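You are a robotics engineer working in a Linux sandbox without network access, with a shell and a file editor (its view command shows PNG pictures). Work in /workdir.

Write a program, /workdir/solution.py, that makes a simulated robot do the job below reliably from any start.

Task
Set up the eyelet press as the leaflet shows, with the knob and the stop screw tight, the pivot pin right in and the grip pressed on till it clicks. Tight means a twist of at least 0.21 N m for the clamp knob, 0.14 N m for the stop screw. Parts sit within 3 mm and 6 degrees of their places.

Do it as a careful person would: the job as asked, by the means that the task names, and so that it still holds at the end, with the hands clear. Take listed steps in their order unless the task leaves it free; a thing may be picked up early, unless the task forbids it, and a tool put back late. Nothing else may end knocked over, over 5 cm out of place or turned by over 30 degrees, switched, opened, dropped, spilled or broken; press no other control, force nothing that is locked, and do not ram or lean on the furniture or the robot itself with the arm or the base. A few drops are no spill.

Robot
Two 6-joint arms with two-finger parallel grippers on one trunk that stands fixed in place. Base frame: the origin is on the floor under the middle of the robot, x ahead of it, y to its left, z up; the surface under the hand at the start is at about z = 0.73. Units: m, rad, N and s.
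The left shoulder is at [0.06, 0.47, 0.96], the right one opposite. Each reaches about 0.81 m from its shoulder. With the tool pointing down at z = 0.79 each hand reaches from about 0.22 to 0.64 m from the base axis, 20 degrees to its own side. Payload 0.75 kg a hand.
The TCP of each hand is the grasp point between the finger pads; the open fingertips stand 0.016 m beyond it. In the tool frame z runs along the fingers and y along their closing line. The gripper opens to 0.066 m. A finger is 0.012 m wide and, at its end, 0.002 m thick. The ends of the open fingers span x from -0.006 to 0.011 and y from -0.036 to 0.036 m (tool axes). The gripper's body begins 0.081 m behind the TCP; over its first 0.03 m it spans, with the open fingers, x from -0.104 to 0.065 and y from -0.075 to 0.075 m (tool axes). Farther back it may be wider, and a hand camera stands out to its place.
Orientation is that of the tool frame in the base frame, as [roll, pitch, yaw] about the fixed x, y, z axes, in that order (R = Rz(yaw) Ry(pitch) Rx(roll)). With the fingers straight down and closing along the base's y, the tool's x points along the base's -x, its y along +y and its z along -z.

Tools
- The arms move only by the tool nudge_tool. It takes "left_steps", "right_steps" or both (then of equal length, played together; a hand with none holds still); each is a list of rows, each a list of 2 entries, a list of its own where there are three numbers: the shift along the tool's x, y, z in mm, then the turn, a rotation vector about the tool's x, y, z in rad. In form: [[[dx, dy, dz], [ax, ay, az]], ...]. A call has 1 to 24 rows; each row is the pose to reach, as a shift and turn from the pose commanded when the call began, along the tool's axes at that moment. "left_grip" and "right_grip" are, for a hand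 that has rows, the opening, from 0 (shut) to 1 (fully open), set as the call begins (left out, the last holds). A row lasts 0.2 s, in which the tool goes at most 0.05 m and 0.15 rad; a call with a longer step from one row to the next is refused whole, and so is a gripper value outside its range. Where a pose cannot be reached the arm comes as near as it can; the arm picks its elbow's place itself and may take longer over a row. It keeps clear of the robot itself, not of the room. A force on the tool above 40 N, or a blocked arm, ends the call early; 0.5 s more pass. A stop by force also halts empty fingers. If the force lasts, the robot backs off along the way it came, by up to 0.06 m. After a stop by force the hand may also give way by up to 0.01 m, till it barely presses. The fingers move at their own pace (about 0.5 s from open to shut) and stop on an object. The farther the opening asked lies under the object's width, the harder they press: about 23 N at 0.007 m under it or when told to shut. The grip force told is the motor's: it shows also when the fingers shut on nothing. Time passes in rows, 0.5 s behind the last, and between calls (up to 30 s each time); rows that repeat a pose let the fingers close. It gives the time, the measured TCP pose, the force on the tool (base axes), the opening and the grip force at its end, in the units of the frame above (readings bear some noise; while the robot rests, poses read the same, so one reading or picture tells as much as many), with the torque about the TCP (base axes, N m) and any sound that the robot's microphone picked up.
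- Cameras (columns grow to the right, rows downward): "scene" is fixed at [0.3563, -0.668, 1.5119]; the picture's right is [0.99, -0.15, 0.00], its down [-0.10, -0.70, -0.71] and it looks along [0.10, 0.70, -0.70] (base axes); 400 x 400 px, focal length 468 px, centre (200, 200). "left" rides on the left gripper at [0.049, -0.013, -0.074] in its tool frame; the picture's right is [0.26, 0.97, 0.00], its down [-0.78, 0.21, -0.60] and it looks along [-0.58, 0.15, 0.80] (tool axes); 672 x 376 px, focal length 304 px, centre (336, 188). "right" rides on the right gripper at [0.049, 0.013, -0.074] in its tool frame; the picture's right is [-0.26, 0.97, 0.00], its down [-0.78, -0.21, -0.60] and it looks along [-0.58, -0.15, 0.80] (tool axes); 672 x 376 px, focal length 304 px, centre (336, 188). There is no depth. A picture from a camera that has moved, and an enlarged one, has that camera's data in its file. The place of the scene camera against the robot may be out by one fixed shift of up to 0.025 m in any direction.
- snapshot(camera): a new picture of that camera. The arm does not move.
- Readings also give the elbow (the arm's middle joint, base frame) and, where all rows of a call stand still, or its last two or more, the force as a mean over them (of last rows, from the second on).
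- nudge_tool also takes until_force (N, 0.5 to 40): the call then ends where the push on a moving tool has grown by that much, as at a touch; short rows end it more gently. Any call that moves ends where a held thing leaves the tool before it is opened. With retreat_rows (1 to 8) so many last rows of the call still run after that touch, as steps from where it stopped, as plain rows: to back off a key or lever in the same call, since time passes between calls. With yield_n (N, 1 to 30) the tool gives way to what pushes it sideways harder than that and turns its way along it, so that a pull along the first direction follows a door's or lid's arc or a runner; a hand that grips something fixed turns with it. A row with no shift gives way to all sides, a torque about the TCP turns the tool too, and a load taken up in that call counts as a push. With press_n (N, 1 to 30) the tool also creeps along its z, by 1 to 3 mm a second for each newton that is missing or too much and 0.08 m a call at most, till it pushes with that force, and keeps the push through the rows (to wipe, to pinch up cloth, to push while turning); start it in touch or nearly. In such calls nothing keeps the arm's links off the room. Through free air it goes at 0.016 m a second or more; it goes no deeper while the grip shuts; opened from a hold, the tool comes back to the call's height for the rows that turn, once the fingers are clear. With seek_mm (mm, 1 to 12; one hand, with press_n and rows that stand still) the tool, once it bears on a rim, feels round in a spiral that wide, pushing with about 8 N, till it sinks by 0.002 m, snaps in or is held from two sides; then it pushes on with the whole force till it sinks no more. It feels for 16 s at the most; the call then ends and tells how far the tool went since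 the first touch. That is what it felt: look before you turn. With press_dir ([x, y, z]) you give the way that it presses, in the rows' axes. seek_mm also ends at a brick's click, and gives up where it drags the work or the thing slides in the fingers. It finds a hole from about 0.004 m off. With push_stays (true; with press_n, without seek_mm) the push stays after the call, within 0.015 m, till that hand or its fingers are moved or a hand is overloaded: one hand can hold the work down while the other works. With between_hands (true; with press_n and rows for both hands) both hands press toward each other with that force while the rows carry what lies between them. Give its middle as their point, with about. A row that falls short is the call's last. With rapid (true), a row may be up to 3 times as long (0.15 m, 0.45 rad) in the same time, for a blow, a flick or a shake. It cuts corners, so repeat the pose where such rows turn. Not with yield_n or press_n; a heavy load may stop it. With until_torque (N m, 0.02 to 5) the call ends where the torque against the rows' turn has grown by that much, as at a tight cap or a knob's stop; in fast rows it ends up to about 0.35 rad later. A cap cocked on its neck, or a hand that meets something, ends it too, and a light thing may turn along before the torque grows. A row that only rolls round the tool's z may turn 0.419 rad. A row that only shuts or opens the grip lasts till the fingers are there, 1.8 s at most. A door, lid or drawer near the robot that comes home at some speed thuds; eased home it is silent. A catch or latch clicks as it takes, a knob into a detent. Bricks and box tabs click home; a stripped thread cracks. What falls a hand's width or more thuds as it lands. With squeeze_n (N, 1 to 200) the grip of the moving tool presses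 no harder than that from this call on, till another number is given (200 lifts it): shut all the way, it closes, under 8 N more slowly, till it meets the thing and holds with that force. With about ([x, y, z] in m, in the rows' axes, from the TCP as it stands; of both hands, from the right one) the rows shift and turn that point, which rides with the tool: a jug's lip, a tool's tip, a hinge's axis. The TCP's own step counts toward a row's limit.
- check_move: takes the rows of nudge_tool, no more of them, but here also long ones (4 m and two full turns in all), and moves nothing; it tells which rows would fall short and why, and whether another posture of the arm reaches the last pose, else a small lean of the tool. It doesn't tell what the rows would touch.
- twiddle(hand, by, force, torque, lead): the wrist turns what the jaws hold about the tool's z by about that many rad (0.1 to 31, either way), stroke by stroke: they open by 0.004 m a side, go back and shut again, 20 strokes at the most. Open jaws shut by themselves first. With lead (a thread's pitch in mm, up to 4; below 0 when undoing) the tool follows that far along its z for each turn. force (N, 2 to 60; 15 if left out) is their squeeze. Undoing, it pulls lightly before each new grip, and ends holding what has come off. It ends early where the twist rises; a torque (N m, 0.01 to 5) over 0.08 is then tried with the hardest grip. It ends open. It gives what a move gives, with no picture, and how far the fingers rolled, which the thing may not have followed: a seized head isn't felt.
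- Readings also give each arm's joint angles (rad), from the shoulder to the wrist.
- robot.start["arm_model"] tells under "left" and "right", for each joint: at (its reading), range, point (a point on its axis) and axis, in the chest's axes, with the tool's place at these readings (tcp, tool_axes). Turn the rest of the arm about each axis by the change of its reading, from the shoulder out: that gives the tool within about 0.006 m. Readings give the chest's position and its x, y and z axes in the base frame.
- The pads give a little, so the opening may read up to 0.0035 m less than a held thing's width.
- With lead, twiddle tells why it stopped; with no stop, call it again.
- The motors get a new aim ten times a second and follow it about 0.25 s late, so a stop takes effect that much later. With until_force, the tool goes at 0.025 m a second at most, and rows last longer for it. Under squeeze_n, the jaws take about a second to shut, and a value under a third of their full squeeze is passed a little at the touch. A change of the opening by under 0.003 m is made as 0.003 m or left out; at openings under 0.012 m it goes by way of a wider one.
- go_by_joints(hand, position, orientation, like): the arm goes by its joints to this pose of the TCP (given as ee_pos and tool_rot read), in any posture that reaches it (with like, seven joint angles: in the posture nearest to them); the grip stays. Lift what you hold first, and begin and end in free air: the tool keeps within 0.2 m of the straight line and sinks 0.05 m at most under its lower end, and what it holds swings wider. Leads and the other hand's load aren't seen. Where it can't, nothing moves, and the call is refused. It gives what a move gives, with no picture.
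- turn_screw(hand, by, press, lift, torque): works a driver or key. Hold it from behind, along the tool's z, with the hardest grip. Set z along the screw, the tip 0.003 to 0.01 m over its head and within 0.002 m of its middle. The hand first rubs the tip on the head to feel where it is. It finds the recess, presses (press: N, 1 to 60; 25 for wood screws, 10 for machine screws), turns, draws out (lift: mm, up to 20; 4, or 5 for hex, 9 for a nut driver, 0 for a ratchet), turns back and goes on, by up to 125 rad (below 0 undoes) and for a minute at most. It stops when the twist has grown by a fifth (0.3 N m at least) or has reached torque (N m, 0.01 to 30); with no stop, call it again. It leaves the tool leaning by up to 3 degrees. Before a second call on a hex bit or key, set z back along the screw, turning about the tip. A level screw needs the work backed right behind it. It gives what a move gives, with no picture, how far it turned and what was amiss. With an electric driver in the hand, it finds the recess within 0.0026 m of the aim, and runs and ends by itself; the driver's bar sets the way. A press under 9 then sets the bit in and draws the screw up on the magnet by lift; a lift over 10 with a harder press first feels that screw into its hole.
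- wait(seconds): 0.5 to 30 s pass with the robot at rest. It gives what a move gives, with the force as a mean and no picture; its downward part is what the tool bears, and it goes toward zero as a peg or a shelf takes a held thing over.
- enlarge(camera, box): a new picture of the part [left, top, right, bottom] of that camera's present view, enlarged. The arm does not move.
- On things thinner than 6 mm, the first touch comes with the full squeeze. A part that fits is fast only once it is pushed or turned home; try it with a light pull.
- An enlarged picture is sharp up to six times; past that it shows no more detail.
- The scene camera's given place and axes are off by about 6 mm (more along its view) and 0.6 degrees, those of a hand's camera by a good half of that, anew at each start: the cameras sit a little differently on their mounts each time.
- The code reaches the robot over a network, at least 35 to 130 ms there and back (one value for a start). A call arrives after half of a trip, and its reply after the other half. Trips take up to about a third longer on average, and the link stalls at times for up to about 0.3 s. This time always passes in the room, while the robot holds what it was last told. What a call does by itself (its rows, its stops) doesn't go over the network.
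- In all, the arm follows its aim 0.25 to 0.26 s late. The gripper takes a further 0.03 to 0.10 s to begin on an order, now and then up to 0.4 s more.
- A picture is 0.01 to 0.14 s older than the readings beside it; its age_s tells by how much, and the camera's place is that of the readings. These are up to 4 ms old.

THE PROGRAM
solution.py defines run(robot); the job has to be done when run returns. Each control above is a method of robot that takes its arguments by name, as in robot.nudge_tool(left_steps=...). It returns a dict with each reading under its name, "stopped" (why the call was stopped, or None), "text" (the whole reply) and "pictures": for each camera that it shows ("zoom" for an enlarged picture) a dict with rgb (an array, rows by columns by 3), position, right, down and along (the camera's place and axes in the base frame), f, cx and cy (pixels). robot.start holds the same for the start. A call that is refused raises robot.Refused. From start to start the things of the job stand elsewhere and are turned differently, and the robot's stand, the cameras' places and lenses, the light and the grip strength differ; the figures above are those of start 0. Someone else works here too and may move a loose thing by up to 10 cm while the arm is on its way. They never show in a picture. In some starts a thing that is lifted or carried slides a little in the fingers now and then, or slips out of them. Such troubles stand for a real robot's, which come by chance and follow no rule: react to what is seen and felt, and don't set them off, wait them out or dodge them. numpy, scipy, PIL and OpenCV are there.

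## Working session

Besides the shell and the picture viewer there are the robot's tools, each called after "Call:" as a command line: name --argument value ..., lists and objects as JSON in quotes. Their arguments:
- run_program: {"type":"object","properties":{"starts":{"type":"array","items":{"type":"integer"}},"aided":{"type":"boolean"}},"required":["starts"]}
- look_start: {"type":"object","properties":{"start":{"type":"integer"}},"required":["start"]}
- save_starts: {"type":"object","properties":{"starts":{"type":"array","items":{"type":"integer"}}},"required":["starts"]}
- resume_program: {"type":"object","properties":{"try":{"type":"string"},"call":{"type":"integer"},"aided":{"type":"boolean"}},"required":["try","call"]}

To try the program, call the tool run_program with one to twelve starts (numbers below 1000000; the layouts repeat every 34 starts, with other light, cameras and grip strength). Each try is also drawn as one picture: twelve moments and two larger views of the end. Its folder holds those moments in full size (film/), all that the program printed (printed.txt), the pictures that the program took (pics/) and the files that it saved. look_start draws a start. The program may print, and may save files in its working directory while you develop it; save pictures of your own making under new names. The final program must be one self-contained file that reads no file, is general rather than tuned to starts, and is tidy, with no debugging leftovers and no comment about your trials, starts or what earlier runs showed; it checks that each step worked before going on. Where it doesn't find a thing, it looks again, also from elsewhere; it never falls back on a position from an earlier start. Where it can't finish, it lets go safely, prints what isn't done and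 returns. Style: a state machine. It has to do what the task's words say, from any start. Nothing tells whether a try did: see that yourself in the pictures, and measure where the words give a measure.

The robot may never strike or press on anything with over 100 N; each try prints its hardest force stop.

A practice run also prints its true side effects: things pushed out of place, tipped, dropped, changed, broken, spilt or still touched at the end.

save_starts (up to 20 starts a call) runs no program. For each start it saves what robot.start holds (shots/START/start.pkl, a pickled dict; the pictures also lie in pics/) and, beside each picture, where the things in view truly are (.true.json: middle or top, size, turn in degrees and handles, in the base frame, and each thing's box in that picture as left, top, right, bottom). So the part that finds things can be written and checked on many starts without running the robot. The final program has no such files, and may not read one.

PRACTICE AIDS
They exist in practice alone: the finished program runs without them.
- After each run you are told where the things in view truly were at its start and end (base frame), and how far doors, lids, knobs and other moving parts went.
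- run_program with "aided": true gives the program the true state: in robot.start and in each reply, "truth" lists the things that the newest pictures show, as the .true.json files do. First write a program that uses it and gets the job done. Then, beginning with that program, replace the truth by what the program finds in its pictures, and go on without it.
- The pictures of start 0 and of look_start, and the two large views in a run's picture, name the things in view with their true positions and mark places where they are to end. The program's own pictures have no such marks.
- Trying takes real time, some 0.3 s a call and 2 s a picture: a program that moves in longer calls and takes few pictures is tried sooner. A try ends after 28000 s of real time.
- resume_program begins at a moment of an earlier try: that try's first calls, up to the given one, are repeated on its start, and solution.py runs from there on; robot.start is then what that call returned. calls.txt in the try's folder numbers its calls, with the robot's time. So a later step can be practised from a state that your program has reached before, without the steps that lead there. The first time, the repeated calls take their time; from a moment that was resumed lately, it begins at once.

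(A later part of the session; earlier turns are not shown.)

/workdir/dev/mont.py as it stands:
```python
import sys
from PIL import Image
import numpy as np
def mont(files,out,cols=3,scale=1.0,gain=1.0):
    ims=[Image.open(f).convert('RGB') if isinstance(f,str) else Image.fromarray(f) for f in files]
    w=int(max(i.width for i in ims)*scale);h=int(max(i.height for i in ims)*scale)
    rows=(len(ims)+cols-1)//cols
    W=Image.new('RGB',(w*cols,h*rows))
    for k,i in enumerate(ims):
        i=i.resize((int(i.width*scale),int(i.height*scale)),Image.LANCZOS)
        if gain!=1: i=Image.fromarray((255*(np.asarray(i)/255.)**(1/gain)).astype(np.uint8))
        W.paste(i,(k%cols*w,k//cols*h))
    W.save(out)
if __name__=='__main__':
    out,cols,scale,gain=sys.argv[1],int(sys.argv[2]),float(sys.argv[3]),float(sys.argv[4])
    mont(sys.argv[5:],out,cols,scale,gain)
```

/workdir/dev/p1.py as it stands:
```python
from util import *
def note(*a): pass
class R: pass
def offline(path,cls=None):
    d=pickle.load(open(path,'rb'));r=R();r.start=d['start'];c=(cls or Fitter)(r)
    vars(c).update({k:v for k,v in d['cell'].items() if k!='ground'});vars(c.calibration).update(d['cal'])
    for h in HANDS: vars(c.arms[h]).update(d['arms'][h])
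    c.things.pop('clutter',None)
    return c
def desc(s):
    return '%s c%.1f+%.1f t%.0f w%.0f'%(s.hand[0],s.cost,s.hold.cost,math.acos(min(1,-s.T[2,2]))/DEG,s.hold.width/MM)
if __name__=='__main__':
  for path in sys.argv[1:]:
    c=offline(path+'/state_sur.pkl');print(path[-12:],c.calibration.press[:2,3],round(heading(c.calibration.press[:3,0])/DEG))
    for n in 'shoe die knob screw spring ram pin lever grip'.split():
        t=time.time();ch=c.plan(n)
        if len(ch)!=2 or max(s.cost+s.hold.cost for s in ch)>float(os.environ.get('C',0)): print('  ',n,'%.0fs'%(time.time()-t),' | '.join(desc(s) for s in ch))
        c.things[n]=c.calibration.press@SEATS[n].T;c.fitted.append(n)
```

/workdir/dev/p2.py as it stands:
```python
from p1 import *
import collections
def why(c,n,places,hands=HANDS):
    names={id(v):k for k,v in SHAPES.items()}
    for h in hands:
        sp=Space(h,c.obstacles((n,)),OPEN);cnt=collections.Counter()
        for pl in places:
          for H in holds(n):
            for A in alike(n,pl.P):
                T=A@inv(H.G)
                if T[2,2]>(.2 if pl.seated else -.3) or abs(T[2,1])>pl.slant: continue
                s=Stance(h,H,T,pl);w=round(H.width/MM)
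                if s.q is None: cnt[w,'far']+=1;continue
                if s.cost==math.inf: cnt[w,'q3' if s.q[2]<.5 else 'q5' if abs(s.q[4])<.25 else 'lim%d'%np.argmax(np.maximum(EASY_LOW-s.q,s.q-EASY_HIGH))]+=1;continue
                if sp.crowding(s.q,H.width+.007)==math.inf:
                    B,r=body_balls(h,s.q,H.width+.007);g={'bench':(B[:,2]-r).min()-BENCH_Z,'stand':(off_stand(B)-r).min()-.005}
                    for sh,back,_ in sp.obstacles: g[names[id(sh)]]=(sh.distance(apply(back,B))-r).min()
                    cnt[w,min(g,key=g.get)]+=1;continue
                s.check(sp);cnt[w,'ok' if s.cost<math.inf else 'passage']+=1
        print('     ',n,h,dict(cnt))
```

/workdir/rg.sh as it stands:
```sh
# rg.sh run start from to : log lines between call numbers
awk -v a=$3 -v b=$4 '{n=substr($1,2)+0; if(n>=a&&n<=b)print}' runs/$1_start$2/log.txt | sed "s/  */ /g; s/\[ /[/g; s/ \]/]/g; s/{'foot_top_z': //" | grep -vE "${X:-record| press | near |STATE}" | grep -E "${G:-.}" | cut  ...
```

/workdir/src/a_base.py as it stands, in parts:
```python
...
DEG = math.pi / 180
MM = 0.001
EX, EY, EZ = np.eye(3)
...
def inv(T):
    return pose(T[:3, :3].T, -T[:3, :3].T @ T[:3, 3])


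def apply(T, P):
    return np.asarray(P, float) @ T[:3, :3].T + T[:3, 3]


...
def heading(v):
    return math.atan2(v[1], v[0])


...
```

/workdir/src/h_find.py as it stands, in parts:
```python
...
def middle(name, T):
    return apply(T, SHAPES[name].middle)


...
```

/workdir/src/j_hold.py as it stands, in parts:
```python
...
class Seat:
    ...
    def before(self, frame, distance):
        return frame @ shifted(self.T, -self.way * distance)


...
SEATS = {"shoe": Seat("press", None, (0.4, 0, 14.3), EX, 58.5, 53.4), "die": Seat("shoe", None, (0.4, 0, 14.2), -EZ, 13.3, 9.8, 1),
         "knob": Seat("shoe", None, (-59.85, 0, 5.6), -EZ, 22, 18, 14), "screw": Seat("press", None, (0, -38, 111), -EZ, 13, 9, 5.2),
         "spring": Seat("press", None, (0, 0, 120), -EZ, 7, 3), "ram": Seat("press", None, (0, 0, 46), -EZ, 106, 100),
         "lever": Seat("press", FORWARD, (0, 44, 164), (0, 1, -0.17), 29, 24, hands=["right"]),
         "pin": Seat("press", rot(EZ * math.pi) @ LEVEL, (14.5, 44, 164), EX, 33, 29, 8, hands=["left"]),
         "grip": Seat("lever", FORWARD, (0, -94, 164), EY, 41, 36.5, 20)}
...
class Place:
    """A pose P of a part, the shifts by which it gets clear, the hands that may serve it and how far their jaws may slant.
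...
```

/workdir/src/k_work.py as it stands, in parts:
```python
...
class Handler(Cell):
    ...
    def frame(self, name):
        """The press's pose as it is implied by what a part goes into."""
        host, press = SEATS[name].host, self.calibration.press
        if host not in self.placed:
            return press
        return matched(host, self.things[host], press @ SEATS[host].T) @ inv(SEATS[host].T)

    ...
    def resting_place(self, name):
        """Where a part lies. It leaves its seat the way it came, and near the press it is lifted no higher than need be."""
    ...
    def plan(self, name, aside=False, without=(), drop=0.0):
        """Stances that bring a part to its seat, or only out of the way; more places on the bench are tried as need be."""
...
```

```bash
cd /workdir && X=zzz G="step|drift|near|inspect|record die|try die" bash rg.sh 038 2 232 400 | head -20; sed -n '/^def shoe/,/^$/p;/^def knob/,/^$/p' src/c_models.py; grep -n '"die"\|"knob"\|"shoe"' src/c_models.py | cut -c1-260; cat > dev/p18.py <<'E'
from p2 import *
c=offline('runs/038_start2/state_end.pkl',Job)
P=c.calibration.press;n='die';T=c.things[n]
print(P[:3,3],heading(P[:3,0])/DEG,apply(inv(P),middle(n,T))/MM,(inv(P)@T)[:3,2])
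why(c,n,[c.resting_place(n)])
seat=SEATS[n];F=c.frame(n)
why(c,n,[Place(seat.before(F,seat.release),[EZ*.012],slant=2,seated=True)])
for b in (0,.0015,.003,.006):
    c.brush[n]=b;print(b,' | '.join(desc(s) for s in c.plan(n)))
c=offline('runs/038_start5/state_end.pkl',Job);n='shoe'
for b in (0,.0015,.003):
    c.brush[n]=b;print(b,' | '.join(desc(s) for s in c.plan(n)))
E
python dev/p18.py
```

```text
[232] inspect knob 0.796 268 [0.22 0.2 -0.07] [-0.26 -0.19 0.31] 26.6
[236] inspect knob 0.797 262 [0.06 -0.03 -0.09] [-0.04 -0.23 0.04] 26.6
[238] inspect knob 0.785 266 [0. 0.03 0.05] [0. 0.16 -0.01] 26.6
[238] near left shoe 0.877 200 [-0.56 0.2 -0.04] [0.67 0.14 0.37]
[238] near left knob 0.744 404 [0.02 -0.03 -0.] [0.56 0.16 0.28]
[238] drift [-0.35 0.16 -0.15] off [-1.08 -0.55 0.]
[242] step 13.5 0 15.2 [-0.17 0.16 0.]
[243] step 12 0 12.7 [-0.32 -0.19 0.]
[386] try die 0.484 303 0.659 False False False [335.9 -154.33 740.77] -0.302
[387] try die 0.632 160 0.81 False False False [495.21 -134.74 751.97] 10.8
[390] try die 0.367 206 0.881 True True False [494.01 -121.81 764.11] 23.1
[393] try die 0.345 360 1 False False False [330.36 -175.02 741.58] 0.784
[397] try die 0.657 300 0.893 False False False [582.01 -29.12 758.11] 15.5
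[399] try die 0.737 306 0.923 False True False [579.42 -28.79 762.76] 20.3
[399] record die 0.737 [579.42 -28.79 762.76] [-0.17 0.54 0.83] -6.31
def knob_shape():
    stem, boss, r, collar, chin, top = V(2.70), V(6.73), 14.0, V(17.91), V(26.00), 39.0
    s = turned_shape([(stem - 0.7, 0), (stem, 0.7), (stem, collar)], [(boss, collar), (boss, chin)])
    head = [(V(12.86), chin), (r, V(26.97)), (r, V(37.04)), (V(11.94), top)]
    s.lathe([(boss, chin)] + head + [(0, top)], n=64, flute=V(1.33) / r)
    s.rod([(radius - 0.4, z) for radius, z in head])
    return s.done()

def shoe_shape():
    """Origin under the die's hole; x is the way it slides in."""
    s = Shape(0.8)
    w, nose, cut, top = V(14.88), V(19.93), V(2.82), V(9.53)
    tail = nose - 106
    s.prism([(tail, -w), (nose - cut, -w), (nose, cut - w), (nose, w - cut), (nose - cut, w), (tail, w)], 0, top)
    s.hole(V(6.38), top)
    s.hole(V(3.63), top, at(V(-60.02), 0))
    return s.done()

224:SHAPES = {"press": press_shape(), "rack": rack_shape(), "rest": rest_shape(), "shoe": shoe_shape(), "die": die_shape(),
225:          "knob": knob_shape(), "screw": screw_shape(), "spring": spring_shape(), "ram": ram_shape(),
[ 0.58 -0.03  0.73] 11.072952367496745 [-0.82  4.81 32.11] [-0.07  0.56  0.83]
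      die left {(22, 'far'): 1739, (22, 'q3'): 61, (22, 'bench'): 13, (22, 'lim1'): 173, (22, 'lim3'): 12, (22, 'press'): 146, (22, 'q5'): 24, (22, 'lim5'): 16}
      die right {(22, 'bench'): 12, (22, 'lim1'): 95, (22, 'far'): 1790, (22, 'rest'): 15, (22, 'lim3'): 12, (22, 'lever'): 13, (22, 'press'): 158, (22, 'knob'): 36, (22, 'q5'): 12, (22, 'lim5'): 13, (22, 'q3'): 26, (22, 'shoe'): 2}
      die left {(22, 'far'): 2855, (22, 'lim1'): 276, (22, 'q3'): 36, (22, 'lim3'): 5, (22, 'bench'): 13, (22, 'press'): 79, (22, 'q5'): 24, (22, 'lim5'): 24}
      die right {(22, 'far'): 2588, (22, 'lim1'): 285, (22, 'lim3'): 25, (22, 'bench'): 66, (22, 'q5'): 31, (22, 'rest'): 28, (22, 'lever'): 27, (22, 'knob'): 60, (22, 'shoe'): 43, (22, 'press'): 106, (22, 'lim5'): 37, (22, 'q3'): 7, (22, 'passage'): 8, (22, 'ok'): 1}
0 
0.0015 
0.003 r c8.9+1.6 t66 w22 | r c4.4+1.6 t60 w22
0.006 r c5.5+1.6 t66 w22 | r c2.4+1.6 t60 w22
0 
0.0015 l c2.1+1.2 t10 w30 | l c1.9+1.2 t10 w30 | r c1.9+1.4 t30 w30 | r c2.5+1.4 t30 w30
0.003 l c2.1+1.2 t10 w30 | l c1.9+1.2 t10 w30 | r c1.9+1.4 t30 w30 | r c1.7+1.4 t30 w30
```

```bash
cd /workdir && sed -n '243,247p' runs/038_start2/calls.txt | cut -c1-300; ls runs/038_start2/pics | sed -n '95,100p'
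```

```text
243 517.5 s nudge_tool
244 517.5 s enlarge
245 518.4 s go_by_joints
246 519.5 s nudge_tool
247 524.7 s nudge_tool
113_zoom.json
113_zoom.png
114_zoom.json
114_zoom.png
115_zoom.json
115_zoom.png
```

```bash
cd /workdir && grep -n "STATE inserting\|TROUBLE" runs/038_start0/log.txt | cut -d: -f2 | tr '\n' ';' | cut -c1-1500
```

```text
[103] STATE inserting shoe;[141] TROUBLE the die has slipped out ;[184] STATE inserting die;[250] TROUBLE the die does not go in ;[273] STATE inserting die;[306] STATE inserting knob;[463] STATE inserting screw;[609] STATE inserting spring;[658] STATE inserting ram;[750] STATE inserting lever;[778] STATE inserting pin;[865] TROUBLE the pin does not go in ;[915] STATE inserting lever;[963] STATE inserting pin;[1049] TROUBLE the pin does not go in ;[1101] STATE inserting lever;[1128] STATE inserting pin;[1167] STATE inserting grip;
```

```bash
cd /workdir && X=zzz G="step|drift|near|gauge" W=100 bash rg.sh 038 0 750 825; echo; X=zzz G="step|drift|near|gauge" W=100 bash rg.sh 038 0 1118 1150
```

```text
[756] near right press 0.729 106 [0.32 -0.32 0.55] [0.25 0.89 0.49]
[756] near right lever 0.841 236 [0.01 0.59 -0.01] [0.27 0.57 0.36]
[756] drift [0.33 -0.38 0.31] off [-1.98 -0.2 -1.15]
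[760] gauge 0.753 222 [-0.1 1.37 -2.15] [0.71 0.71 0.7 0.67 0.65 0.67 0.75 0.75 0.64 0.6 0.58 0.56 0
[760] near left press 0.723 303 [0.36 0.04 -0.12] [0.83 0.24 1.04]
[760] near left lever 0.756 265 [-1.25 -0.01 -0.22] [1.18 0.3 1.24]
[760] drift [0.64 -0.04 0.61] off [-2.32 -0.19 -1.12]
[763] step 19.5 0 19.9 [-1.17 -0.11 -0.62]
[764] step 12.3 0 13 [0.21 -0.15 -0.86]
[765] step 5.17 0 6.35 [-0.49 -0.14 -0.83]
[766] step -2 0 3.95 [0.78 -0.01 -0.06]
[768] near right press 0.769 105 [0.11 -0.66 0.75] [0.24 0.9 0.52]
[768] near right lever 0.867 231 [0.04 0.21 -0.05] [0.7 3.4 0.6]
[768] drift [0.15 -0.13 0.23] off [-1.17 -0.65 -3.81]
[770] gauge 0.704 214 [-0.25 0.86 -0.15] [0.64 0.64 0.61 0.6 0.58 0.59 0.7 0.7 0.7 0.6 0.56 0.53 0.5
[770] near left press 0.712 307 [0.27 0.01 -0.1] [0.83 0.25 1.04]
[770] near left lever 0.715 249 [-0.97 0.03 -0.16] [1.27 0.29 1.34]
[770] drift [0.37 -0.05 0.48] off [-1.4 -0.69 -4.05]
[774] step 19.5 0 20 [-0.05 0.45 2.65]
[775] step 12.3 0 12.6 [-0.43 0.13 0.75]
[776] step 5.17 0 5.62 [-0.06 0.22 1.3]
[777] step -2 0 -0.752 [0.28 0.36 2.14]
[784] near left press 0.71 187 [0.5 0.09 0.33] [0.59 0.15 0.3]
[784] near left pin 0.682 311 [0.04 0.02 0.01] [0.54 0.15 0.35]
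[784] drift [0.36 0.09 0.35] off [-0. -2.2 1.71]
[788] step 24.5 0 29.4 [-0. -2.65 0.98]
[789] step 24.5 4 29.1 [-0. -2.54 0.85]
[791] near left press 0.708 191 [0.76 0.26 0.29] [0.59 0.15 0.3]
[791] near left pin 0.649 311 [0. 0. 0.05] [0.54 0.15 0.36]
[791] drift [0.53 0.21 0.32] off [-0. -0.92 -1.74]
[793] near right press 0.508 46 [0.18 0.31 0.25] [0.26 2.33 0.42]
[793] near right pin 0 0 [0. 0. 0.] [100. 100. 100.]
[793] drift [0.53 0.21 0.32] off [-0. -0.91 -1.75]
[797] step 24.5 0 29.7 [-0. -2.06 1.57]
[798] step 24.5 4 29.5 [-0. -2.1 1.22]
[800] near left press 0.69 193 [0.51 0.11 -0.04] [0.59 0.15 0.3]
[800] near left pin 0.65 309 [0.04 0.01 -0.] [0.54 0.15 0.36]
[800] drift [0.45 0.14 0.1] off [-0. -1.24 -0.53]
[802] near right press 0.511 46 [0.1 0.08 0.17] [0.27 2.34 0.42]
[802] near right pin 0 0 [-0. 0. 0.] [100. 100. 100.]
[802] drift [0.45 0.14 0.1] off [-0. -1.24 -0.53]
[806] step 24.5 0 29.3 [-0. -2.55 2.06]
[807] step 24.5 4 29 [-0. -2.75 1.81]
[809] near left press 0.707 192 [0.57 0.33 0.4] [0.58 0.15 0.3]
[809] near left pin 0.678 307 [0.05 0.01 0.01] [0.54 0.15 0.35]
[809] drift [0.53 0.26 0.28] off [-0. -2.19 1.46]
[811] near right press 0.504 46 [0.09 0.21 0.09] [0.27 2.35 0.42]
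[811] near right pin 0 0 [0. 0. 0.] [100. 100. 100.]
[811] drift [0.53 0.26 0.28] off [-0. -2.19 1.46]
[815] step 24.5 0 29.4 [-0. -3.2 3.03]
[816] step 24.5 4 29.2 [-0. -3.41 2.77]
[818] near left press 0.691 195 [0.58 0.15 0.44] [0.59 0.15 0.3]
[818] near left pin 0.674 312 [-0.02 0.02 0.06] [0.54 0.15 0.36]
[818] drift [0.57 0.17 0.36] off [-0. -2.59 1.]
[820] near right press 0.49 46 [-0.08 0.42 -0.] [0.27 2.43 0.43]
[820] near right pin 0 0 [0. 0. 0.] [100. 100. 100.]
[820] drift [0.57 0.17 0.36] off [0. -2.59 1.]
[823] step 24.5 0 30 [-0. -2.01 2.63]
[824] step 24.5 4 29.7 [-0. -2.04 2.44]

[1118] near right press 0.753 112 [0.48 -1.04 0.28] [0.24 0.87 0.52]
[1118] near right lever 0.883 220 [0.05 0.03 -0.02] [0.55 2.97 0.63]
[1118] drift [0.53 -0. 0.51] off [3.24 -0.8 -4.71]
[1120] gauge 0.746 197 [-0.05 1.12 -0.12] [0.68 0.68 0.67 0.65 0.65 0.64 0.63 0.75 0.63 0.63 0.57 0.
[1120] near left press 0.71 312 [0.09 0.22 -0.] [0.67 0.23 0.75]
[1120] near left lever 0.727 358 [-0.84 -0.1 -0.25] [1.23 0.29 1.18]
[1120] drift [0.62 0.27 0.5] off [3.16 -0.81 -4.74]
[1124] step 19.5 0 19.6 [-1.2 -0.58 -3.39]
[1125] step 12.3 0 13 [-0. -0.31 -1.83]
[1126] step 5.17 0 5.9 [0.27 -0.07 -0.39]
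[1127] step -2 0 -1.07 [0.38 0.1 0.61]
[1134] near left press 0.639 152 [0.78 0.16 -0.26] [0.54 0.14 0.42]
[1134] near left pin 0.67 321 [0.02 -0.03 -0.01] [0.49 0.17 0.49]
[1134] drift [0.53 0.26 -0.05] off [-0. -0.63 0.93]
[1136] step 24.5 0 25.4 [-0. -0.18 -0.29]
[1137] step 18.3 0 19.6 [-0. -0.24 -0.24]
[1138] step 12.2 0 18.2 [-0. -0.75 -1.03]
[1139] step 12.2 4 10.9 [-0. 1.05 0.11]
[1140] step 6 0 9.56 [-0. 0.07 -0.13]
[1141] step 0 4 -0.291 [0. 0.2 -0.56]
```

```bash
cd /workdir && cat dev/t12.py | head -30; for s in 0 1 3 10; do grep "DUMP sur" runs/038_start$s/log.txt; done; G="PLAN (pin|lever)" bash rg.sh 038 0 690 1130;  G="PLAN (pin|lever)" bash rg.sh 038 1 600 1130
```

```text
def run(robot):
    robot=Spy(robot);now=robot.start
    c,_=restore(robot,Job,'/workdir/runs/035_start9/state_end.pkl');DEV.cell=c;DEV.calls=244
    for a in c.arms.values(): a.read(now)
    h=min(HANDS,key=lambda h:c.arms[h].width);a=c.arms[h];a.opening=a.told=0;a.relax()
    for n in 'knob screw spring ram lever pin grip'.split(): c.things.pop(n);c.placed.discard(n)
    F=c.calibration.press;R=F[:3,:3];seat=SEATS['knob']
    c.held[h]=('knob',squared('knob',inv(a.tool())@seat.before(F,0.0139)))
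    for k in range(3): c.inspect(h)
    T0=a.tool()
    def goal(x,y,d): return shifted(c.carried(h,seat.before(F,d*MM),T0),R@(x*MM,y*MM,0))
    def st(tag):
        p=(apply(inv(F),(a.tool()@c.held[h][1])[:3,3])-seat.T[:3,3])/MM;t=DEV.truth.get(TN['die'],{});s=DEV.truth.get(TN['shoe'],{})
        note(tag,np.round(p,1),'die',t.get('yaw'),t.get('tilt'),'kt',DEV.truth.get(TN['knob'],{}).get('tilt'))
        return t.get('tilt',0)>5
    def shoe():
        v=[c.look(h),c.look(h,apply(F,(-0.03,0,0.02)),0.06)]
        o=c.screens(h,['shoe']);S=F@SEATS['shoe'].T
        f=fit_edges(SHAPES['shoe'],S,v,spread((.003,.001,.0005),(.005,.005,.02),R),o,(6,4,3,2,1.3))
        g=fit_edges(SHAPES['press'],F,v[1:],spread(.002,.005),c.screens(h,['press']),(4,3,2,1.3))
        X=inv(g.T)@f.T;note('   SHOE hole',np.round(apply(X,(-.06,0,0))[:2]/MM+(60,0),2),'nose',np.round(X[:2,3]/MM,2),merit(f))
    st('start');shoe()
    for x,y in ((0,0),(-1.2,0),(0,1),(0,-1),(-2,0),(0,1.6),(0,-1.6),(0,2.2),(0,-2.2)):
        for k in range(2): a.line(goal(x,y,11.5),free=False,pace=.003)
        st('AIM %s %s'%(x,y));shoe()
        for d in (10,9.3,8.6,7.9,7,5):
            a.line(goal(x,y,d),free=False,pace=.003)
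            if st('  d%s'%d): shoe();return
        shoe()
        a.line(turned(goal(x,y,6),EZ*3*DEG,apply(F,seat.T[:3,3])),free=False);a.line(turned(goal(x,y,11.5),EZ*3*DEG,apply(F,seat.T[:3,3])),free=False,pace=.003)
[74] DUMP sur real 116 robot 88
[128] DUMP sur real 195 robot 131
[83] DUMP sur real 130 robot 102
[90] DUMP sur real 137 robot 108
[708] PLAN pin r c1.3+0.9 t10 | r c1.2+0.9 t5 | l c1.3+0.9 t5 | l c0.2+0.9 t31
[717] PLAN pin r c1.2+0.0 t5 | l c1.6+0.9 t15 | l c0.2+0.9 t36
[726] PLAN pin l c1.4+0.9 t12 | l c0.2+0.9 t36
[738] PLAN lever r c6.4+0.3 t42 | r c2.2+0.3 t40
[750] PLAN lever r c2.2+0.0 t40
[778] PLAN pin l c0.2+0.0 t36
[891] PLAN pin l c1.6+0.9 t21 | l c0.3+0.9 t41
[903] PLAN lever r c2.4+1.8 t49 | r c1.0+1.8 t50
[915] PLAN lever r c0.8+0.0 t50
[963] PLAN pin l c0.3+0.0 t42
[1075] PLAN pin l c1.4+1.0 t9 | l c0.5+1.0 t30
[1088] PLAN lever r c3.2+1.6 t40 | r c2.0+1.6 t40
[1101] PLAN lever r c1.4+0.0 t39
[1128] PLAN pin l c0.4+0.0 t30
[603] PLAN lever r c0.9+0.0 t50
[647] PLAN pin l c0.3+0.0 t18
[773] PLAN pin l c1.6+1.1 t18 | l c0.8+1.1 t18
[785] PLAN lever r c3.4+1.4 t49 | r c0.8+1.4 t50
[801] PLAN lever r c0.7+0.0 t50
[843] PLAN pin l c1.2+0.0 t32
```

```bash
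cd /workdir && a=$(grep "STATE inserting lever" runs/038_start3/log.txt | head -1 | tr -dc '0-9'); X=zzz G="step|drift|near|gauge" W=90 bash rg.sh 038 3 $a $((a+42)); G="PLAN (pin|lever)" bash rg.sh 038 3 500 1330
```

```text
[560] near right press 0.668 85 [-0.35 -0.47 0.65] [0.21 0.86 0.56]
[560] near right lever 0.795 367 [0.03 0.7 -0.2] [0.27 2.21 0.74]
[560] drift [-0.33 -0.07 0.38] off [1.16 -0.65 -3.85]
[563] gauge 0.723 216 [-0.04 2.25 -1.04] [0.66 0.66 0.62 0.63 0.61 0.58 0.72 0.72 0.72 0.5
[563] near left press 0.741 285 [0.19 0.09 -0.11] [0.78 0.3 0.9]
[563] near left lever 0.668 292 [-2.03 0.14 0.13] [1.27 0.39 1.21]
[563] drift [0.07 0.19 1.3] off [0.77 -0.79 -4.63]
[567] step 19.5 0 23.4 [-0.16 -0.26 -1.54]
[569] near right press 0.609 68 [-0.51 0.04 0.6] [0.2 0.79 0.54]
[569] near right lever 0.779 239 [0.01 0.59 -0.15] [0.27 1.98 0.7]
[569] drift [-0.29 0.09 1.1] off [1.08 -0.8 -4.72]
[571] gauge 0.737 213 [0.53 2.12 -0.16] [0.64 0.64 0.59 0.6 0.59 0.58 0.74 0.74 0.74 0.61 
[571] near left press 0.749 285 [0.19 0.08 -0.17] [0.78 0.29 0.89]
[571] near left lever 0.681 290 [-1.79 -0.02 0.44] [1.25 0.4 1.2]
[571] drift [-0.11 0.33 1.21] off [0.9 -0.82 -4.83]
[575] step 19.5 0 23.3 [-0.06 0.18 1.05]
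[577] near right press 0.693 93 [-0.5 -0.42 0.76] [0.2 0.89 0.56]
[577] near right lever 0.795 367 [0.22 0.93 -0.35] [0.24 2.15 0.74]
[577] drift [-0.48 0.27 1.13] off [-0.41 0.1 0.6]
[579] gauge 0.73 212 [0.04 1.52 0.21] [0.63 0.63 0.61 0.61 0.61 0.59 0.73 0.73 0.73 0.59 0
[579] near left press 0.747 283 [0.16 0.08 -0.21] [0.79 0.3 0.9]
[579] near left lever 0.685 297 [-1.38 0.08 0.11] [1.27 0.39 1.17]
[579] drift [-0.35 0.3 1.26] off [-0.55 0.08 0.44]
[583] step 19.5 0 23.4 [0.08 0.09 0.55]
[585] near right press 0.613 67 [-0.4 0.12 0.32] [0.22 0.78 0.56]
[585] near right lever 0.814 364 [0.03 0.7 -0.15] [0.26 2.14 0.75]
[585] drift [-0.39 0.2 0.98] off [1.27 -0.16 -0.96]
[587] gauge 0.742 213 [1.13 2.76 -0.17] [0.63 0.62 0.6 0.61 0.59 0.59 0.74 0.74 0.73 0.58 
[587] near left press 0.744 284 [0.17 0.05 -0.11] [0.77 0.29 0.87]
[587] near left lever 0.657 301 [-2.06 -0.06 0.71] [1.27 0.39 1.17]
[587] drift [-0.18 0.38 1.14] off [1.06 -0.19 -1.12]
[591] step 19.5 0 23.1 [0.41 -0.01 -0.06]
[593] near right press 0.626 72 [-0.63 0.14 0.35] [0.2 0.78 0.54]
[593] near right lever 0.802 365 [0.26 0.65 -0.28] [0.24 2.17 0.76]
[593] drift [-0.62 0.31 1.01] off [1.23 -0.46 -2.73]
[595] gauge 0.749 214 [0.62 2.07 0.14] [0.67 0.66 0.63 0.63 0.63 0.63 0.73 0.75 0.74 0.6 0
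[595] near left press 0.74 283 [0.1 0.02 -0.03] [0.78 0.29 0.89]
[595] near left lever 0.674 301 [-1.69 0.09 0.58] [1.28 0.39 1.2]
[595] drift [-0.43 0.3 1.21] off [1.04 -0.5 -2.95]
[529] PLAN pin l c2.8+5.0 t0 | l c1.4+5.0 t75
[542] PLAN lever r c0.5+0.1 t20 | r c0.1+0.1 t20
[554] PLAN lever r c0.4+0.0 t18
[655] PLAN lever r c1.8+1.4 t20 | r c0.1+1.4 t20
[665] PLAN lever r c0.3+0.0 t18
[764] PLAN lever r c1.8+1.3 t11 | r c0.9+1.3 t10
[772] PLAN lever r c0.5+0.0 t9 | r c2.8+1.5 t30 | r c0.1+1.5 t30
[781] PLAN lever r c3.0+1.5 t30 | r c0.2+1.5 t30
[791] PLAN lever r c0.1+0.0 t29
[892] PLAN lever r c3.2+3.0 t30 | r c0.1+3.0 t30
[902] PLAN lever r c0.2+0.0 t29
[917] PLAN pin l c1.4+0.0 t75
```

```bash
cd /workdir && rm -f pics/m*.png; d=runs/038_start3/dbg; ls $d | grep -E "^(0569|0571|090[5-9]|091[0-2])" | tr '\n' ' '; python dev/mont.py pics/m1.png 2 1 1 $d/0569*near* $d/0571*near*; X=zzz G="step|drift|near|gauge" W=90 bash rg.sh 038 3 902 917
```

```text
0569_119_held_lever.jpg 0569_120_near_press.jpg 0569_121_near_lever.jpg 0571_122_gauge.jpg 0571_123_near_press.jpg 0571_124_near_lever.jpg 0906_312_held_lever.jpg 0908_313_held_lever.jpg 0908_314_near_press.jpg 0908_315_near_lever.jpg 0911_316_gauge.jpg 0911_317_near_press.jpg 0911_318_near_lever.jpg [908] near right press 0.785 114 [-0.06 0.19 0.15] [0.24 0.89 0.58]
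[908] near right lever 0.901 212 [-0.01 0.11 -0.04] [0.43 2.52 0.64]
[908] drift [-0.05 0.05 0.16] off [0.44 -0.33 -1.92]
[911] gauge 0.814 220 [0.38 1.48 -0.97] [0.73 0.73 0.7 0.7 0.69 0.67 0.81 0.81 0.81 0.67 0
[911] near left press 0.728 291 [0.01 0.07 0.09] [0.72 0.34 0.81]
[911] near left lever 0.817 313 [-1.34 -0.01 0.32] [1.13 0.47 1.06]
[911] drift [0.23 0.31 0.53] off [0.17 -0.37 -2.18]
[913] step 19.5 0 19.6 [-0.45 -0.1 -0.59]
[914] step 12.3 0 12.6 [-0.23 0.01 0.06]
[915] step 5.17 0 5.85 [-0.62 0.01 0.07]
[916] step -2 0 -0.719 [-0.43 0.01 0.08]
```

View /workdir/pics/m1.png

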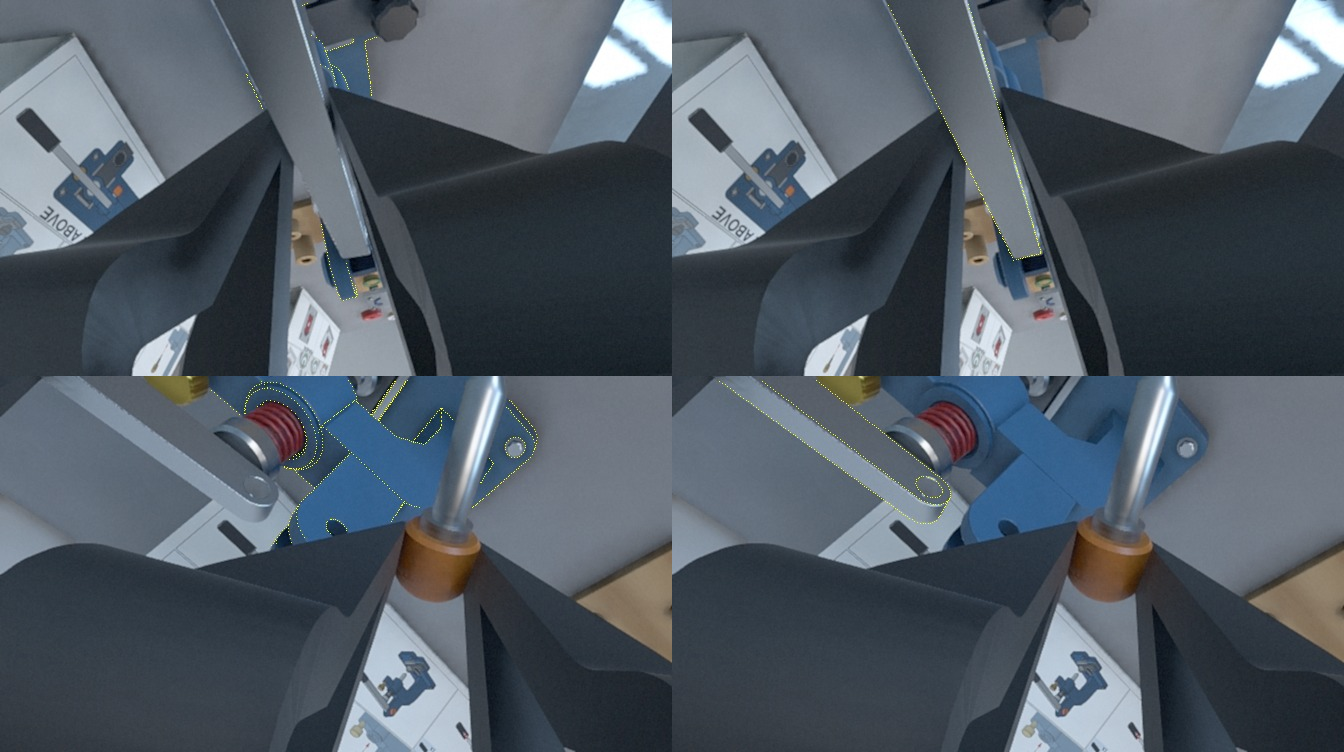

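```bash
cd /workdir && cat > dev/bias.py <<'E'
import sys,re,glob,numpy as np
np.set_printoptions(precision=2,suppress=True,linewidth=170,sign=' ',floatmode='fixed')
part=sys.argv[1];rim={'lever':24,'pin':29,'die':9.8,'screw':9,'knob':18,'ram':100,'grip':36.5,'shoe':53.4}[part]
def vecs(l): return [np.array(v.split(),float) for v in re.findall(r'\[([^\]]*)\]',l)[1:]]
for pat in sys.argv[2:]:
  for d in sorted(glob.glob('/workdir/runs/%s*'%pat)):
    on=False;att=[];prev=''
    for l in open(d+'/log.txt'):
        w=l.split()
        if len(w)<2: continue
        if w[1]=='STATE': on=w[2]=='inserting' and w[3]==part;near=[];prev=''
        elif on and w[1]=='near':
            if prev=='step': near=[]
            near.append(vecs(l));prev='near'
        elif on and w[1]=='drift': drift=vecs(l)[0]
        elif on and w[1]=='step':
            if prev!='step': att.append(dict(n=w[0],near=near,d0=drift.copy(),pos=[],first=vecs(l)[0]))
            prev='step';off=vecs(l)[0];dist,along=float(w[2]),float(w[4])
            if along<rim-2.2: att[-1]['pos'].append(drift+off)
            if along<dist+2.8: drift=drift+.3*off
    fails=0
    for a in att:
        if not a['pos']: fails+=1;continue
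        n=a['near'];print(d[-11:].lstrip('/'),a['n'],'f%d'%fails,'own',n[0][0]-n[1][0],'oth',n[2][0]-n[3][0] if len(n)>3 else '','drift',a['d0'],'err',np.mean(a['pos'],0)-a['d0']);fails=0
E
python dev/bias.py lever 033 035 037 038; python dev/bias.py pin 033 035 037 038 | sed 's/oth.*drift/drift/'
```

```text
033_start11 [640] f1 own [-0.11  0.26 -0.05] oth [ 0.00  0.00 -0.32] drift [-0.12  0.15 -0.13] err [ 0.13 -0.10 -0.57]
035_start17 [502] f0 own [-0.01 -0.42  0.09] oth  drift [ 0.01 -0.04  0.01] err [-0.36  0.16  0.90]
035_start9 [781] f0 own [-0.28  0.11 -0.02] oth  drift [-0.26  0.06 -0.00] err [ 0.33 -0.10 -0.58]
037_start4 [613] f0 own [ 0.02  0.74  0.08] oth  drift [ 0.02  0.37  0.17] err [ 0.58  0.62  3.64]
037_start4 [625] f0 own [ 0.23  0.77  0.10] oth [ 0.86 -0.61 -2.50] drift [-0.54  1.24 -0.31] err [ 0.53 -0.40 -2.37]
038_start0 [763] f0 own [ 0.31 -0.91  0.56] oth [ 1.61  0.05  0.10] drift [ 0.64 -0.04  0.61] err [-0.44 -0.16 -0.92]
038_start0 [774] f0 own [ 0.07 -0.87  0.80] oth [ 1.24 -0.02  0.06] drift [ 0.37 -0.05  0.48] err [-0.15  0.43  2.52]
038_start0 [959] f4 own [-0.39  0.21 -0.21] oth [-0.03 -0.22 -0.07] drift [-0.14 -0.11  0.24] err [ 0.08  0.43  2.53]
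038_start0 [1124] f1 own [ 0.43 -1.07  0.30] oth [ 0.93  0.32  0.25] drift [ 0.62  0.27  0.50] err [-0.39 -0.40 -2.32]
038_start1 [633] f2 own [-0.11  0.44  0.17] oth [-0.11  0.02 -0.10] drift [-0.01  0.10  0.06] err [-0.31  0.62  3.65]
038_start1 [643] f0 own [-0.10  1.08  0.15] oth [ 0.30  0.17 -0.11] drift [-0.44  0.39  1.41] err [-0.09  0.25  1.43]
038_start1 [839] f3 own [-0.08  0.22  0.11] oth [-0.13  0.06 -0.11] drift [-0.19  0.11  0.11] err [-0.33 -0.11 -0.66]
038_start10 [784] f0 own [ 0.15 -0.18 -0.65] oth [-1.58  0.05  0.42] drift [-1.19 -0.13 -0.27] err [ 0.67  0.20  1.19]
038_start3 [607] f5 own [-0.30 -0.98  0.55] oth [ 1.55 -0.06 -0.47] drift [-0.22  0.23  1.02] err [ 1.16  0.40  2.37]
038_start3 [617] f0 own [-0.37 -1.07  0.75] oth [ 1.90 -0.09 -1.02] drift [-0.22  0.31  1.44] err [ 0.62 -0.17 -0.98]
038_start3 [626] f0 own [-0.43 -0.43  0.73] oth [ 2.09  0.00 -1.10] drift [-0.17  0.53  0.96] err [ 0.90 -0.13 -0.76]
038_start3 [634] f0 own [-0.58 -1.01  0.88] oth [ 1.61 -0.23 -0.74] drift [-0.37  0.03  1.28] err [ 0.38 -0.04 -0.28]
038_start3 [640] f0 own [-0.65 -0.26  0.32] oth [ 1.57 -0.18 -1.03] drift [-0.51  0.16  1.26] err [ 0.64  0.04  0.24]
038_start3 [678] f0 own [ 0.07 -0.49  0.70] oth [ 2.46 -0.11 -0.53] drift [ 0.43 -0.05  0.99] err [ 0.15 -0.15 -0.86]
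038_start3 [685] f0 own [-0.30 -0.21  0.28] oth [ 1.94  0.02 -0.65] drift [ 0.17  0.04  0.78] err [ 0.46 -0.04 -0.19]
038_start3 [698] f1 own [-0.16 -0.40  0.42] oth [ 1.92  0.05 -0.91] drift [ 0.07  0.10  0.67] err [ 0.53 -0.04 -0.26]
038_start3 [705] f0 own [-0.12 -0.61  0.44] oth [ 1.94  0.00 -0.79] drift [ 0.17  0.08  0.64] err [ 0.23 -0.00  0.03]
038_start3 [729] f2 own [-0.65 -0.51  0.09] oth [ 1.67 -0.13 -0.94] drift [-0.25  0.15  0.52] err [ 0.85  0.56  3.26]
038_start3 [739] f0 own [-0.67  0.41 -0.15] oth [ 1.60 -0.08 -1.14] drift [-0.50  0.16  1.05] err [ 1.18  0.32  1.85]
038_start3 [812] f2 own [ 0.09  0.14  0.16] oth [ 2.08  0.07 -0.74] drift [ 0.35  0.27  0.60] err [ 0.67 -0.43 -2.49]
038_start3 [821] f0 own [ 0.05  0.17  0.52] oth [ 2.24 -0.03 -1.14] drift [ 0.34  0.21  0.41] err [ 0.68 -0.20 -1.17]
038_start3 [830] f0 own [ 0.12 -0.02 -0.03] oth [ 2.05 -0.08 -1.07] drift [ 0.37  0.13  0.30] err [ 0.43 -0.18 -1.04]
038_start3 [838] f0 own [ 0.10  0.39  0.14] oth [ 1.80 -0.10 -0.99] drift [ 0.32  0.10  0.23] err [ 0.42 -0.17 -1.03]
038_start3 [845] f0 own [ 0.02  0.39  0.11] oth [ 2.26 -0.07 -1.07] drift [ 0.31  0.12  0.49] err [ 0.13 -0.11 -0.67]
038_start3 [874] f3 own [ 0.03 -0.07 -0.10] oth [ 2.28 -0.07 -1.31] drift [ 0.14  0.25  0.33] err [ 0.12 -0.04 -0.28]
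038_start3 [913] f0 own [-0.05  0.08  0.19] oth [ 1.35  0.08 -0.23] drift [ 0.23  0.31  0.53] err [-0.61 -0.04 -0.21]
038_start4 [745] f0 own [-0.27 -0.01  0.38] oth [ 1.20 -0.06 -0.52] drift [-0.13  0.10  0.39] err [-0.37 -0.11 -0.64]
033_start11 [652] f0 own [-0.10  0.24  0.09] drift [-0.04  0.21  0.05] err [ 0.00 -0.49 -0.73]
033_start11 [662] f0 own [ 0.17  0.51 -0.22] drift [ 0.06  0.44 -0.15] err [ 0.00 -1.04 -1.15]
033_start11 [671] f0 own [ 0.20  0.26 -0.22] drift [ 0.15  0.26 -0.26] err [ 0.00 -0.79 -1.16]
033_start11 [680] f0 own [ 0.17  0.46 -0.20] drift [ 0.21  0.39 -0.29] err [ 0.00 -0.40 -0.00]
035_start17 [513] f0 own [-0.17  0.18  0.10] drift [-0.09  0.17  0.06] err [ 0.00 -0.42 -1.43]
035_start17 [523] f0 own [-0.16  0.24  0.08] drift [-0.09  0.23 -0.03] err [ 0.00 -0.31 -0.65]
035_start9 [794] f0 own [-0.27  0.18  0.44] drift [ 0.00  0.00 -0.00] err [ 0.00 -0.23 -0.23]
037_start4 [635] f0 own [-0.10  0.25  0.03] drift [-0.05  0.23 -0.00] err [ 0.00 -0.14  0.17]
038_start0 [971] f10 own [ 0.07  0.12  0.47] drift [ 0.12  0.11  0.43] err [ 0.00  0.32  0.64]
038_start0 [983] f0 own [ 0.28  0.25  0.35] drift [ 0.33  0.35  0.79] err [ 0.00  0.20 -0.58]
038_start0 [1002] f1 own [ 0.65  0.02  0.63] drift [ 0.32  0.24  1.01] err [ 0.00 -0.71 -2.11]
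038_start0 [1136] f6 own [ 0.76  0.19 -0.25] drift [ 0.53  0.26 -0.05] err [ 0.00 -0.03 -0.42]
038_start1 [654] f0 own [-0.07 -0.18  0.07] drift [-0.04 -0.17  0.04] err [ 0.00  0.23 -1.15]
038_start1 [665] f0 own [-0.04  0.02  0.01] drift [ 0.11  0.12  0.08] err [ 0.00 -0.06 -0.93]
038_start1 [676] f0 own [-0.33 -0.02  0.18] drift [-0.13  0.14  0.33] err [ 0.00 -0.17 -1.36]
038_start1 [687] f0 own [-0.44  0.13  0.12] drift [-0.25  0.22  0.26] err [ 0.00 -0.33 -0.74]
038_start1 [696] f0 own [-0.20  0.11 -0.16] drift [-0.07  0.18  0.05] err [ 0.00 -0.29 -0.47]
038_start1 [705] f0 own [-0.25  0.04 -0.01] drift [-0.08  0.10  0.16] err [ 0.00 -0.09 -1.64]
038_start1 [714] f0 own [-0.08 -0.07 -0.39] drift [-0.05 -0.00  0.08] err [ 0.00 -0.54 -1.56]
038_start1 [724] f0 own [-0.16  0.01 -0.20] drift [-0.05  0.06  0.11] err [ 0.00 -0.31 -0.17]
038_start1 [734] f0 own [ 0.01  0.01 -0.37] drift [ 0.12  0.11  0.08] err [ 0.00  0.58 -0.51]
038_start1 [850] f1 own [-0.27  0.55 -0.17] drift [-0.20  0.50 -0.23] err [ 0.00 -0.27  0.41]
038_start10 [796] f0 own [-0.42  0.15 -0.04] drift [-0.33  0.11 -0.13] err [ 0.00 -0.54  0.11]
038_start10 [806] f0 own [-0.31 -0.20 -0.09] drift [-0.38 -0.09  0.09] err [ 0.00 -0.66 -0.57]
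038_start10 [818] f0 own [-0.23  0.12 -0.17] drift [-0.30  0.02 -0.08] err [ 0.00  0.10  0.70]
038_start10 [837] f1 own [-0.29  0.39  0.03] drift [-0.36  0.29  0.11] err [ 0.00 -0.37  0.24]
038_start10 [845] f0 own [-0.33  0.26  0.02] drift [-0.44  0.29  0.17] err [ 0.00 -0.17  0.23]
038_start10 [854] f0 own [-0.21  0.10 -0.06] drift [-0.49  0.25  0.24] err [ 0.00  0.32  0.26]
038_start10 [866] f0 own [-0.36  0.09 -0.11] drift [-0.48  0.14  0.21] err [ 0.00  0.46  1.04]
038_start3 [937] f1 own [ 0.05  0.16  0.03] drift [-0.00  0.00 -0.00] err [ 0.00 -0.23 -0.87]
038_start4 [759] f0 own [ 0.13 -0.03  0.04] drift [ 0.09 -0.02  0.05] err [ 0.00 -1.30 -1.20]
038_start4 [771] f0 own [-0.11  0.30  0.28] drift [ 0.06  0.06  0.08] err [ 0.00 -0.45 -0.42]
```

```bash
cd /workdir && f(){ X=zzz G="step|gauge" W=48 bash rg.sh 038 $1 $2 $3 | sed 's/step //; s/^\[[0-9]*\] //; s/\] \[.*/]/' | awk '{printf "%s%s", (($1=="19.5"||($1=="24.5"&&$2==0))?"\n":" | "), $0}'; echo; }; echo lever3; f 3 600 645; f 3 675 712; f 3 810 850; echo lever1; f 1 630 647;  echo pin1; f 1 650 745; f 1 836 856; echo pin10; f 10 780 875
```

```text
lever3
 | gauge 0.682 213 [0.14 1.41 0.05]
19.5 0 20.6 [1.03 0.46 2.71] | 12.3 0 14.9 [0.97 0.24 1.43] | 5.17 0 8.85 [0.57 0.15 0.91] | gauge 0.749 214 [0.41 1.47 -0.03]
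19.5 0 21 [0.28 -0.08 -0.45] | 12.3 0 16.2 [0.87 -0.24 -1.38] | gauge 0.717 213 [1.05 2.33 0.51]
19.5 0 21.1 [0.48 -0.02 -0.09] | 12.3 0 17.4 [1.18 -0.24 -1.41] | gauge 0.736 214 [0.31 1.56 -0.02]
19.5 0 21.6 [0.4 -0.03 -0.19] | 12.3 0 15.4 [0.23 -0.05 -0.32] | gauge 0.722 214 [0.58 1.32 0.07]
19.5 0 20.6 [0.52 -0.07 -0.43] | 12.3 0 15.9 [0.6 0.18 1.04]
 | gauge 0.78 204 [0.29 2.33 -0.82]
19.5 0 22.2 [-0.05 -0.15 -0.89] | 12.3 0 15.5 [0.17 -0.1 -0.59] | gauge 0.765 202 [0.42 1.85 0.02]
19.5 0 21.1 [0.28 0. 0.02] | 12.3 0 15.8 [0.55 -0.07 -0.4] | gauge 0.766 202 [0.73 2.05 -0.18]
19.5 0 23 [-0.02 -0.02 -0.14] | gauge 0.749 200 [0.88 2.1 0.14]
19.5 0 22.3 [0.17 -0.04 -0.25] | 12.3 0 15.9 [0.53 -0.04 -0.26] | gauge 0.754 200 [0.67 2. 0.01]
19.5 0 21.2 [0.2 0.1 0.61] | 12.3 0 16.2 [0.2 -0.13 -0.74] | gauge 0.757 200 [0.91 2.08 0.08]

19.5 0 21.3 [0.22 -0.27 -1.56] | 12.3 0 18.4 [1.06 -0.5 -2.96] | gauge 0.71 199 [1.24 2.75 -0.03]
19.5 0 19.5 [0.17 -0.08 -0.49] | 12.3 0 16.4 [1.14 -0.29 -1.71] | gauge 0.744 199 [0.91 2.03 -0.03]
19.5 0 20.2 [-0.04 -0.11 -0.66] | 12.3 0 17.2 [0.91 -0.21 -1.22] | gauge 0.708 194 [0.81 1.82 0.43]
19.5 0 20.2 [0.14 0.07 0.39] | 12.3 0 16.7 [0.66 -0.44 -2.57] | gauge 0.732 198 [0.83 2.31 -0.07]
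19.5 0 20.3 [-0.01 0.03 0.15] | 12.3 0 16.8 [0.28 -0.26 -1.54] | gauge 0.754 202 [0.53 2.01 -0.62]
lever1

19.5 0 18.9 [-0.33 0.46 2.73] | 12.3 0 12.1 [-0.2 0.5 2.92] | 5.17 0 5.18 [-0.14 0.47 2.78] | gauge 0.746 208 [0.39 0.42 -0.26]
19.5 0 20 [-0.55 0.13 0.76] | 12.3 0 12 [0.31 0.18 1.03] | 5.17 0 5.34 [-0.11 0.28 1.62] | -2 0 -0.445 [0.32 0.09 0.52]
pin1

24.5 0 27.5 [-0. -0.11 -0.53] | 24.5 4 20.2 [-0. 1.09 0.1] | 18.3 0 20.3 [-0. 0.42 -0.4] | 12.2 0 19.8 [-0. -0.89 -1.97] | 12.2 4 19.8 [-0. -0.95 -2.19]
24.5 0 27.4 [-0. 0.14 -1.11] | 24.5 4 20.8 [-0. 0.86 0.6] | 18.3 0 20.1 [-0. 0.2 -0.22] | 12.2 0 19.7 [-0. -1.06 -2.07] | 12.2 4 19.5 [-0. -1.12 -2.45]
24.5 0 25.7 [-0. 0.3 -0.71] | 18.3 0 20 [-0. 0.34 -0.45] | 12.2 0 20.1 [-0. -0.92 -1.62] | 12.2 4 20 [-0. -0.87 -1.74]
24.5 0 26.5 [-0. -0.2 0.13] | 18.3 0 19.7 [-0. 0.24 -0.26] | 12.2 0 19.8 [-0. -0.53 -0.86] | 12.2 4 19.6 [-0. -0.81 -1.92]
24.5 0 24.6 [-0. 0.07 0.24] | 18.3 0 19.9 [-0. -0.05 0.07] | 12.2 0 19.8 [-0. -0.63 -1.14] | 12.2 4 19.7 [-0. -0.59 -1.3]
24.5 0 24.9 [-0. 0.26 -0.68] | 18.3 0 20.1 [-0. -0.07 -0.61] | 12.2 0 19.9 [-0. -0.41 -1.97] | 12.2 4 19.8 [-0. -0.35 -2.31]
24.5 0 26.9 [-0. -0.12 -0.21] | 18.3 0 26.6 [-0. -0.73 -1.58] | 18.3 4 19.6 [-0. 0.41 -0.7] | 12.2 0 19.6 [-0. -1. -1.64] | 12.2 4 19.5 [-0. -0.93 -1.66]
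24.5 0 28 [-0. -0.74 -0.22] | 24.5 4 21 [-0. 0.36 0.66] | 18.3 0 20.8 [-0. -0.45 0.28] | 12.2 0 20.4 [-0. -0.52 -0.96] | 12.2 4 20.2 [-0. -0.68 -1.42]
24.5 0 27.8 [-0. -0.08 0.21] | 24.5 4 19.9 [-0. 1.56 0.81] | 18.3 0 19.9 [-0. 0.28 0.17] | 12.2 0 19.7 [-0. -0.67 -1.2] | 12.2 4 19.3 [-0. -0.41 -2.64]
24.5 0 28.8 [-0. -2.2 -0.51] | 24.5 4 28.7 [-0. -2.16 -0.63]

19.5 0 19.3 [-0.34 -0.24 -1.44] | 12.3 0 12.3 [-0.35 -0.05 -0.32] | 5.17 0 4.66 [0.08 -0.03 -0.18] | -2 0 -0.771 [-0.22 0.14 0.84]
24.5 0 24.6 [-0. -0.31 0.5] | 18.3 0 18.2 [-0. -0.28 0.37] | 12.2 0 13.5 [-0. 0.05 0.16] | 6 0 6.64 [-0. -0.09 -0.12] | 0 4 2.05 [-0. 0.37 0.21]
pin10
 | gauge 0.781 202 [-0.56 -1.85 0.25]
19.5 0 20.9 [-0.04 0.24 1.41] | 12.3 0 13.6 [0.87 0.11 0.66] | 5.17 0 6.22 [0.46 0.08 0.46] | -2 0 -0.322 [0.75 0.08 0.44]
24.5 0 24.7 [-0. 0.18 0.59] | 18.3 0 20.1 [-0. -0.37 0.58] | 12.2 0 19.4 [-0. -0.82 -0.61] | 12.2 4 18.3 [-0. -1.1 -1.01]
24.5 0 26.8 [-0. -0.32 -0.03] | 18.3 0 26.6 [-0. -0.83 -0.87] | 18.3 4 18.3 [-0. -0.29 -0.15] | 12.2 0 18.2 [-0. -0.5 -0.51] | 12.2 4 17.7 [-0. -0.47 -0.62]
24.5 0 25.6 [-0. 0.3 0.47] | 18.3 0 19.3 [-0. 0.24 0.83] | 12.2 0 19 [-0. -0.17 0.27] | 12.2 4 17.8 [-0. -0.4 0.3]
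24.5 0 28.8 [-0. 1.28 -1.93] | 24.5 4 28.7 [-0. 1.15 -1.86]
24.5 0 26.3 [-0. -0.26 0.23] | 18.3 0 19.4 [-0. -0.13 0.33] | 12.2 0 18.6 [-0. -0.44 0.06] | 12.2 4 17.4 [-0. -0.35 -0.07]
24.5 0 26.8 [-0. 0.52 -0.] | 18.3 0 19 [-0. 0.07 0.27] | 12.2 0 18.2 [-0. -0.47 0.25] | 12.2 4 17.6 [-0. -0.63 0.01]
24.5 0 27.7 [-0. 0.03 -0.17] | 24.5 4 18.9 [-0. 0.45 0.6] | 18.3 0 19.6 [-0. 0.52 0.02] | 12.2 0 18.6 [-0. -0.26 0.01] | 12.2 4 17.9 [-0. -0.16 -0.16]
24.5 0 27.9 [-0. 0.05 -0.25] | 24.5 4 18.6 [-0. 0.56 1.16] | 18.3 0 19.5 [-0. 0.41 0.21] | 12.2 0 18.1 [-0. -0.38 0.31] | 12.2 4 11.5 [-0. 0.41 0.95] | 6 0 10.8 [-0. 0.1 0.63] | 6 4 8.58 [-0. 0.06 0.4] | 0 4 2.57 [-0. -0.13 -0.12]
```

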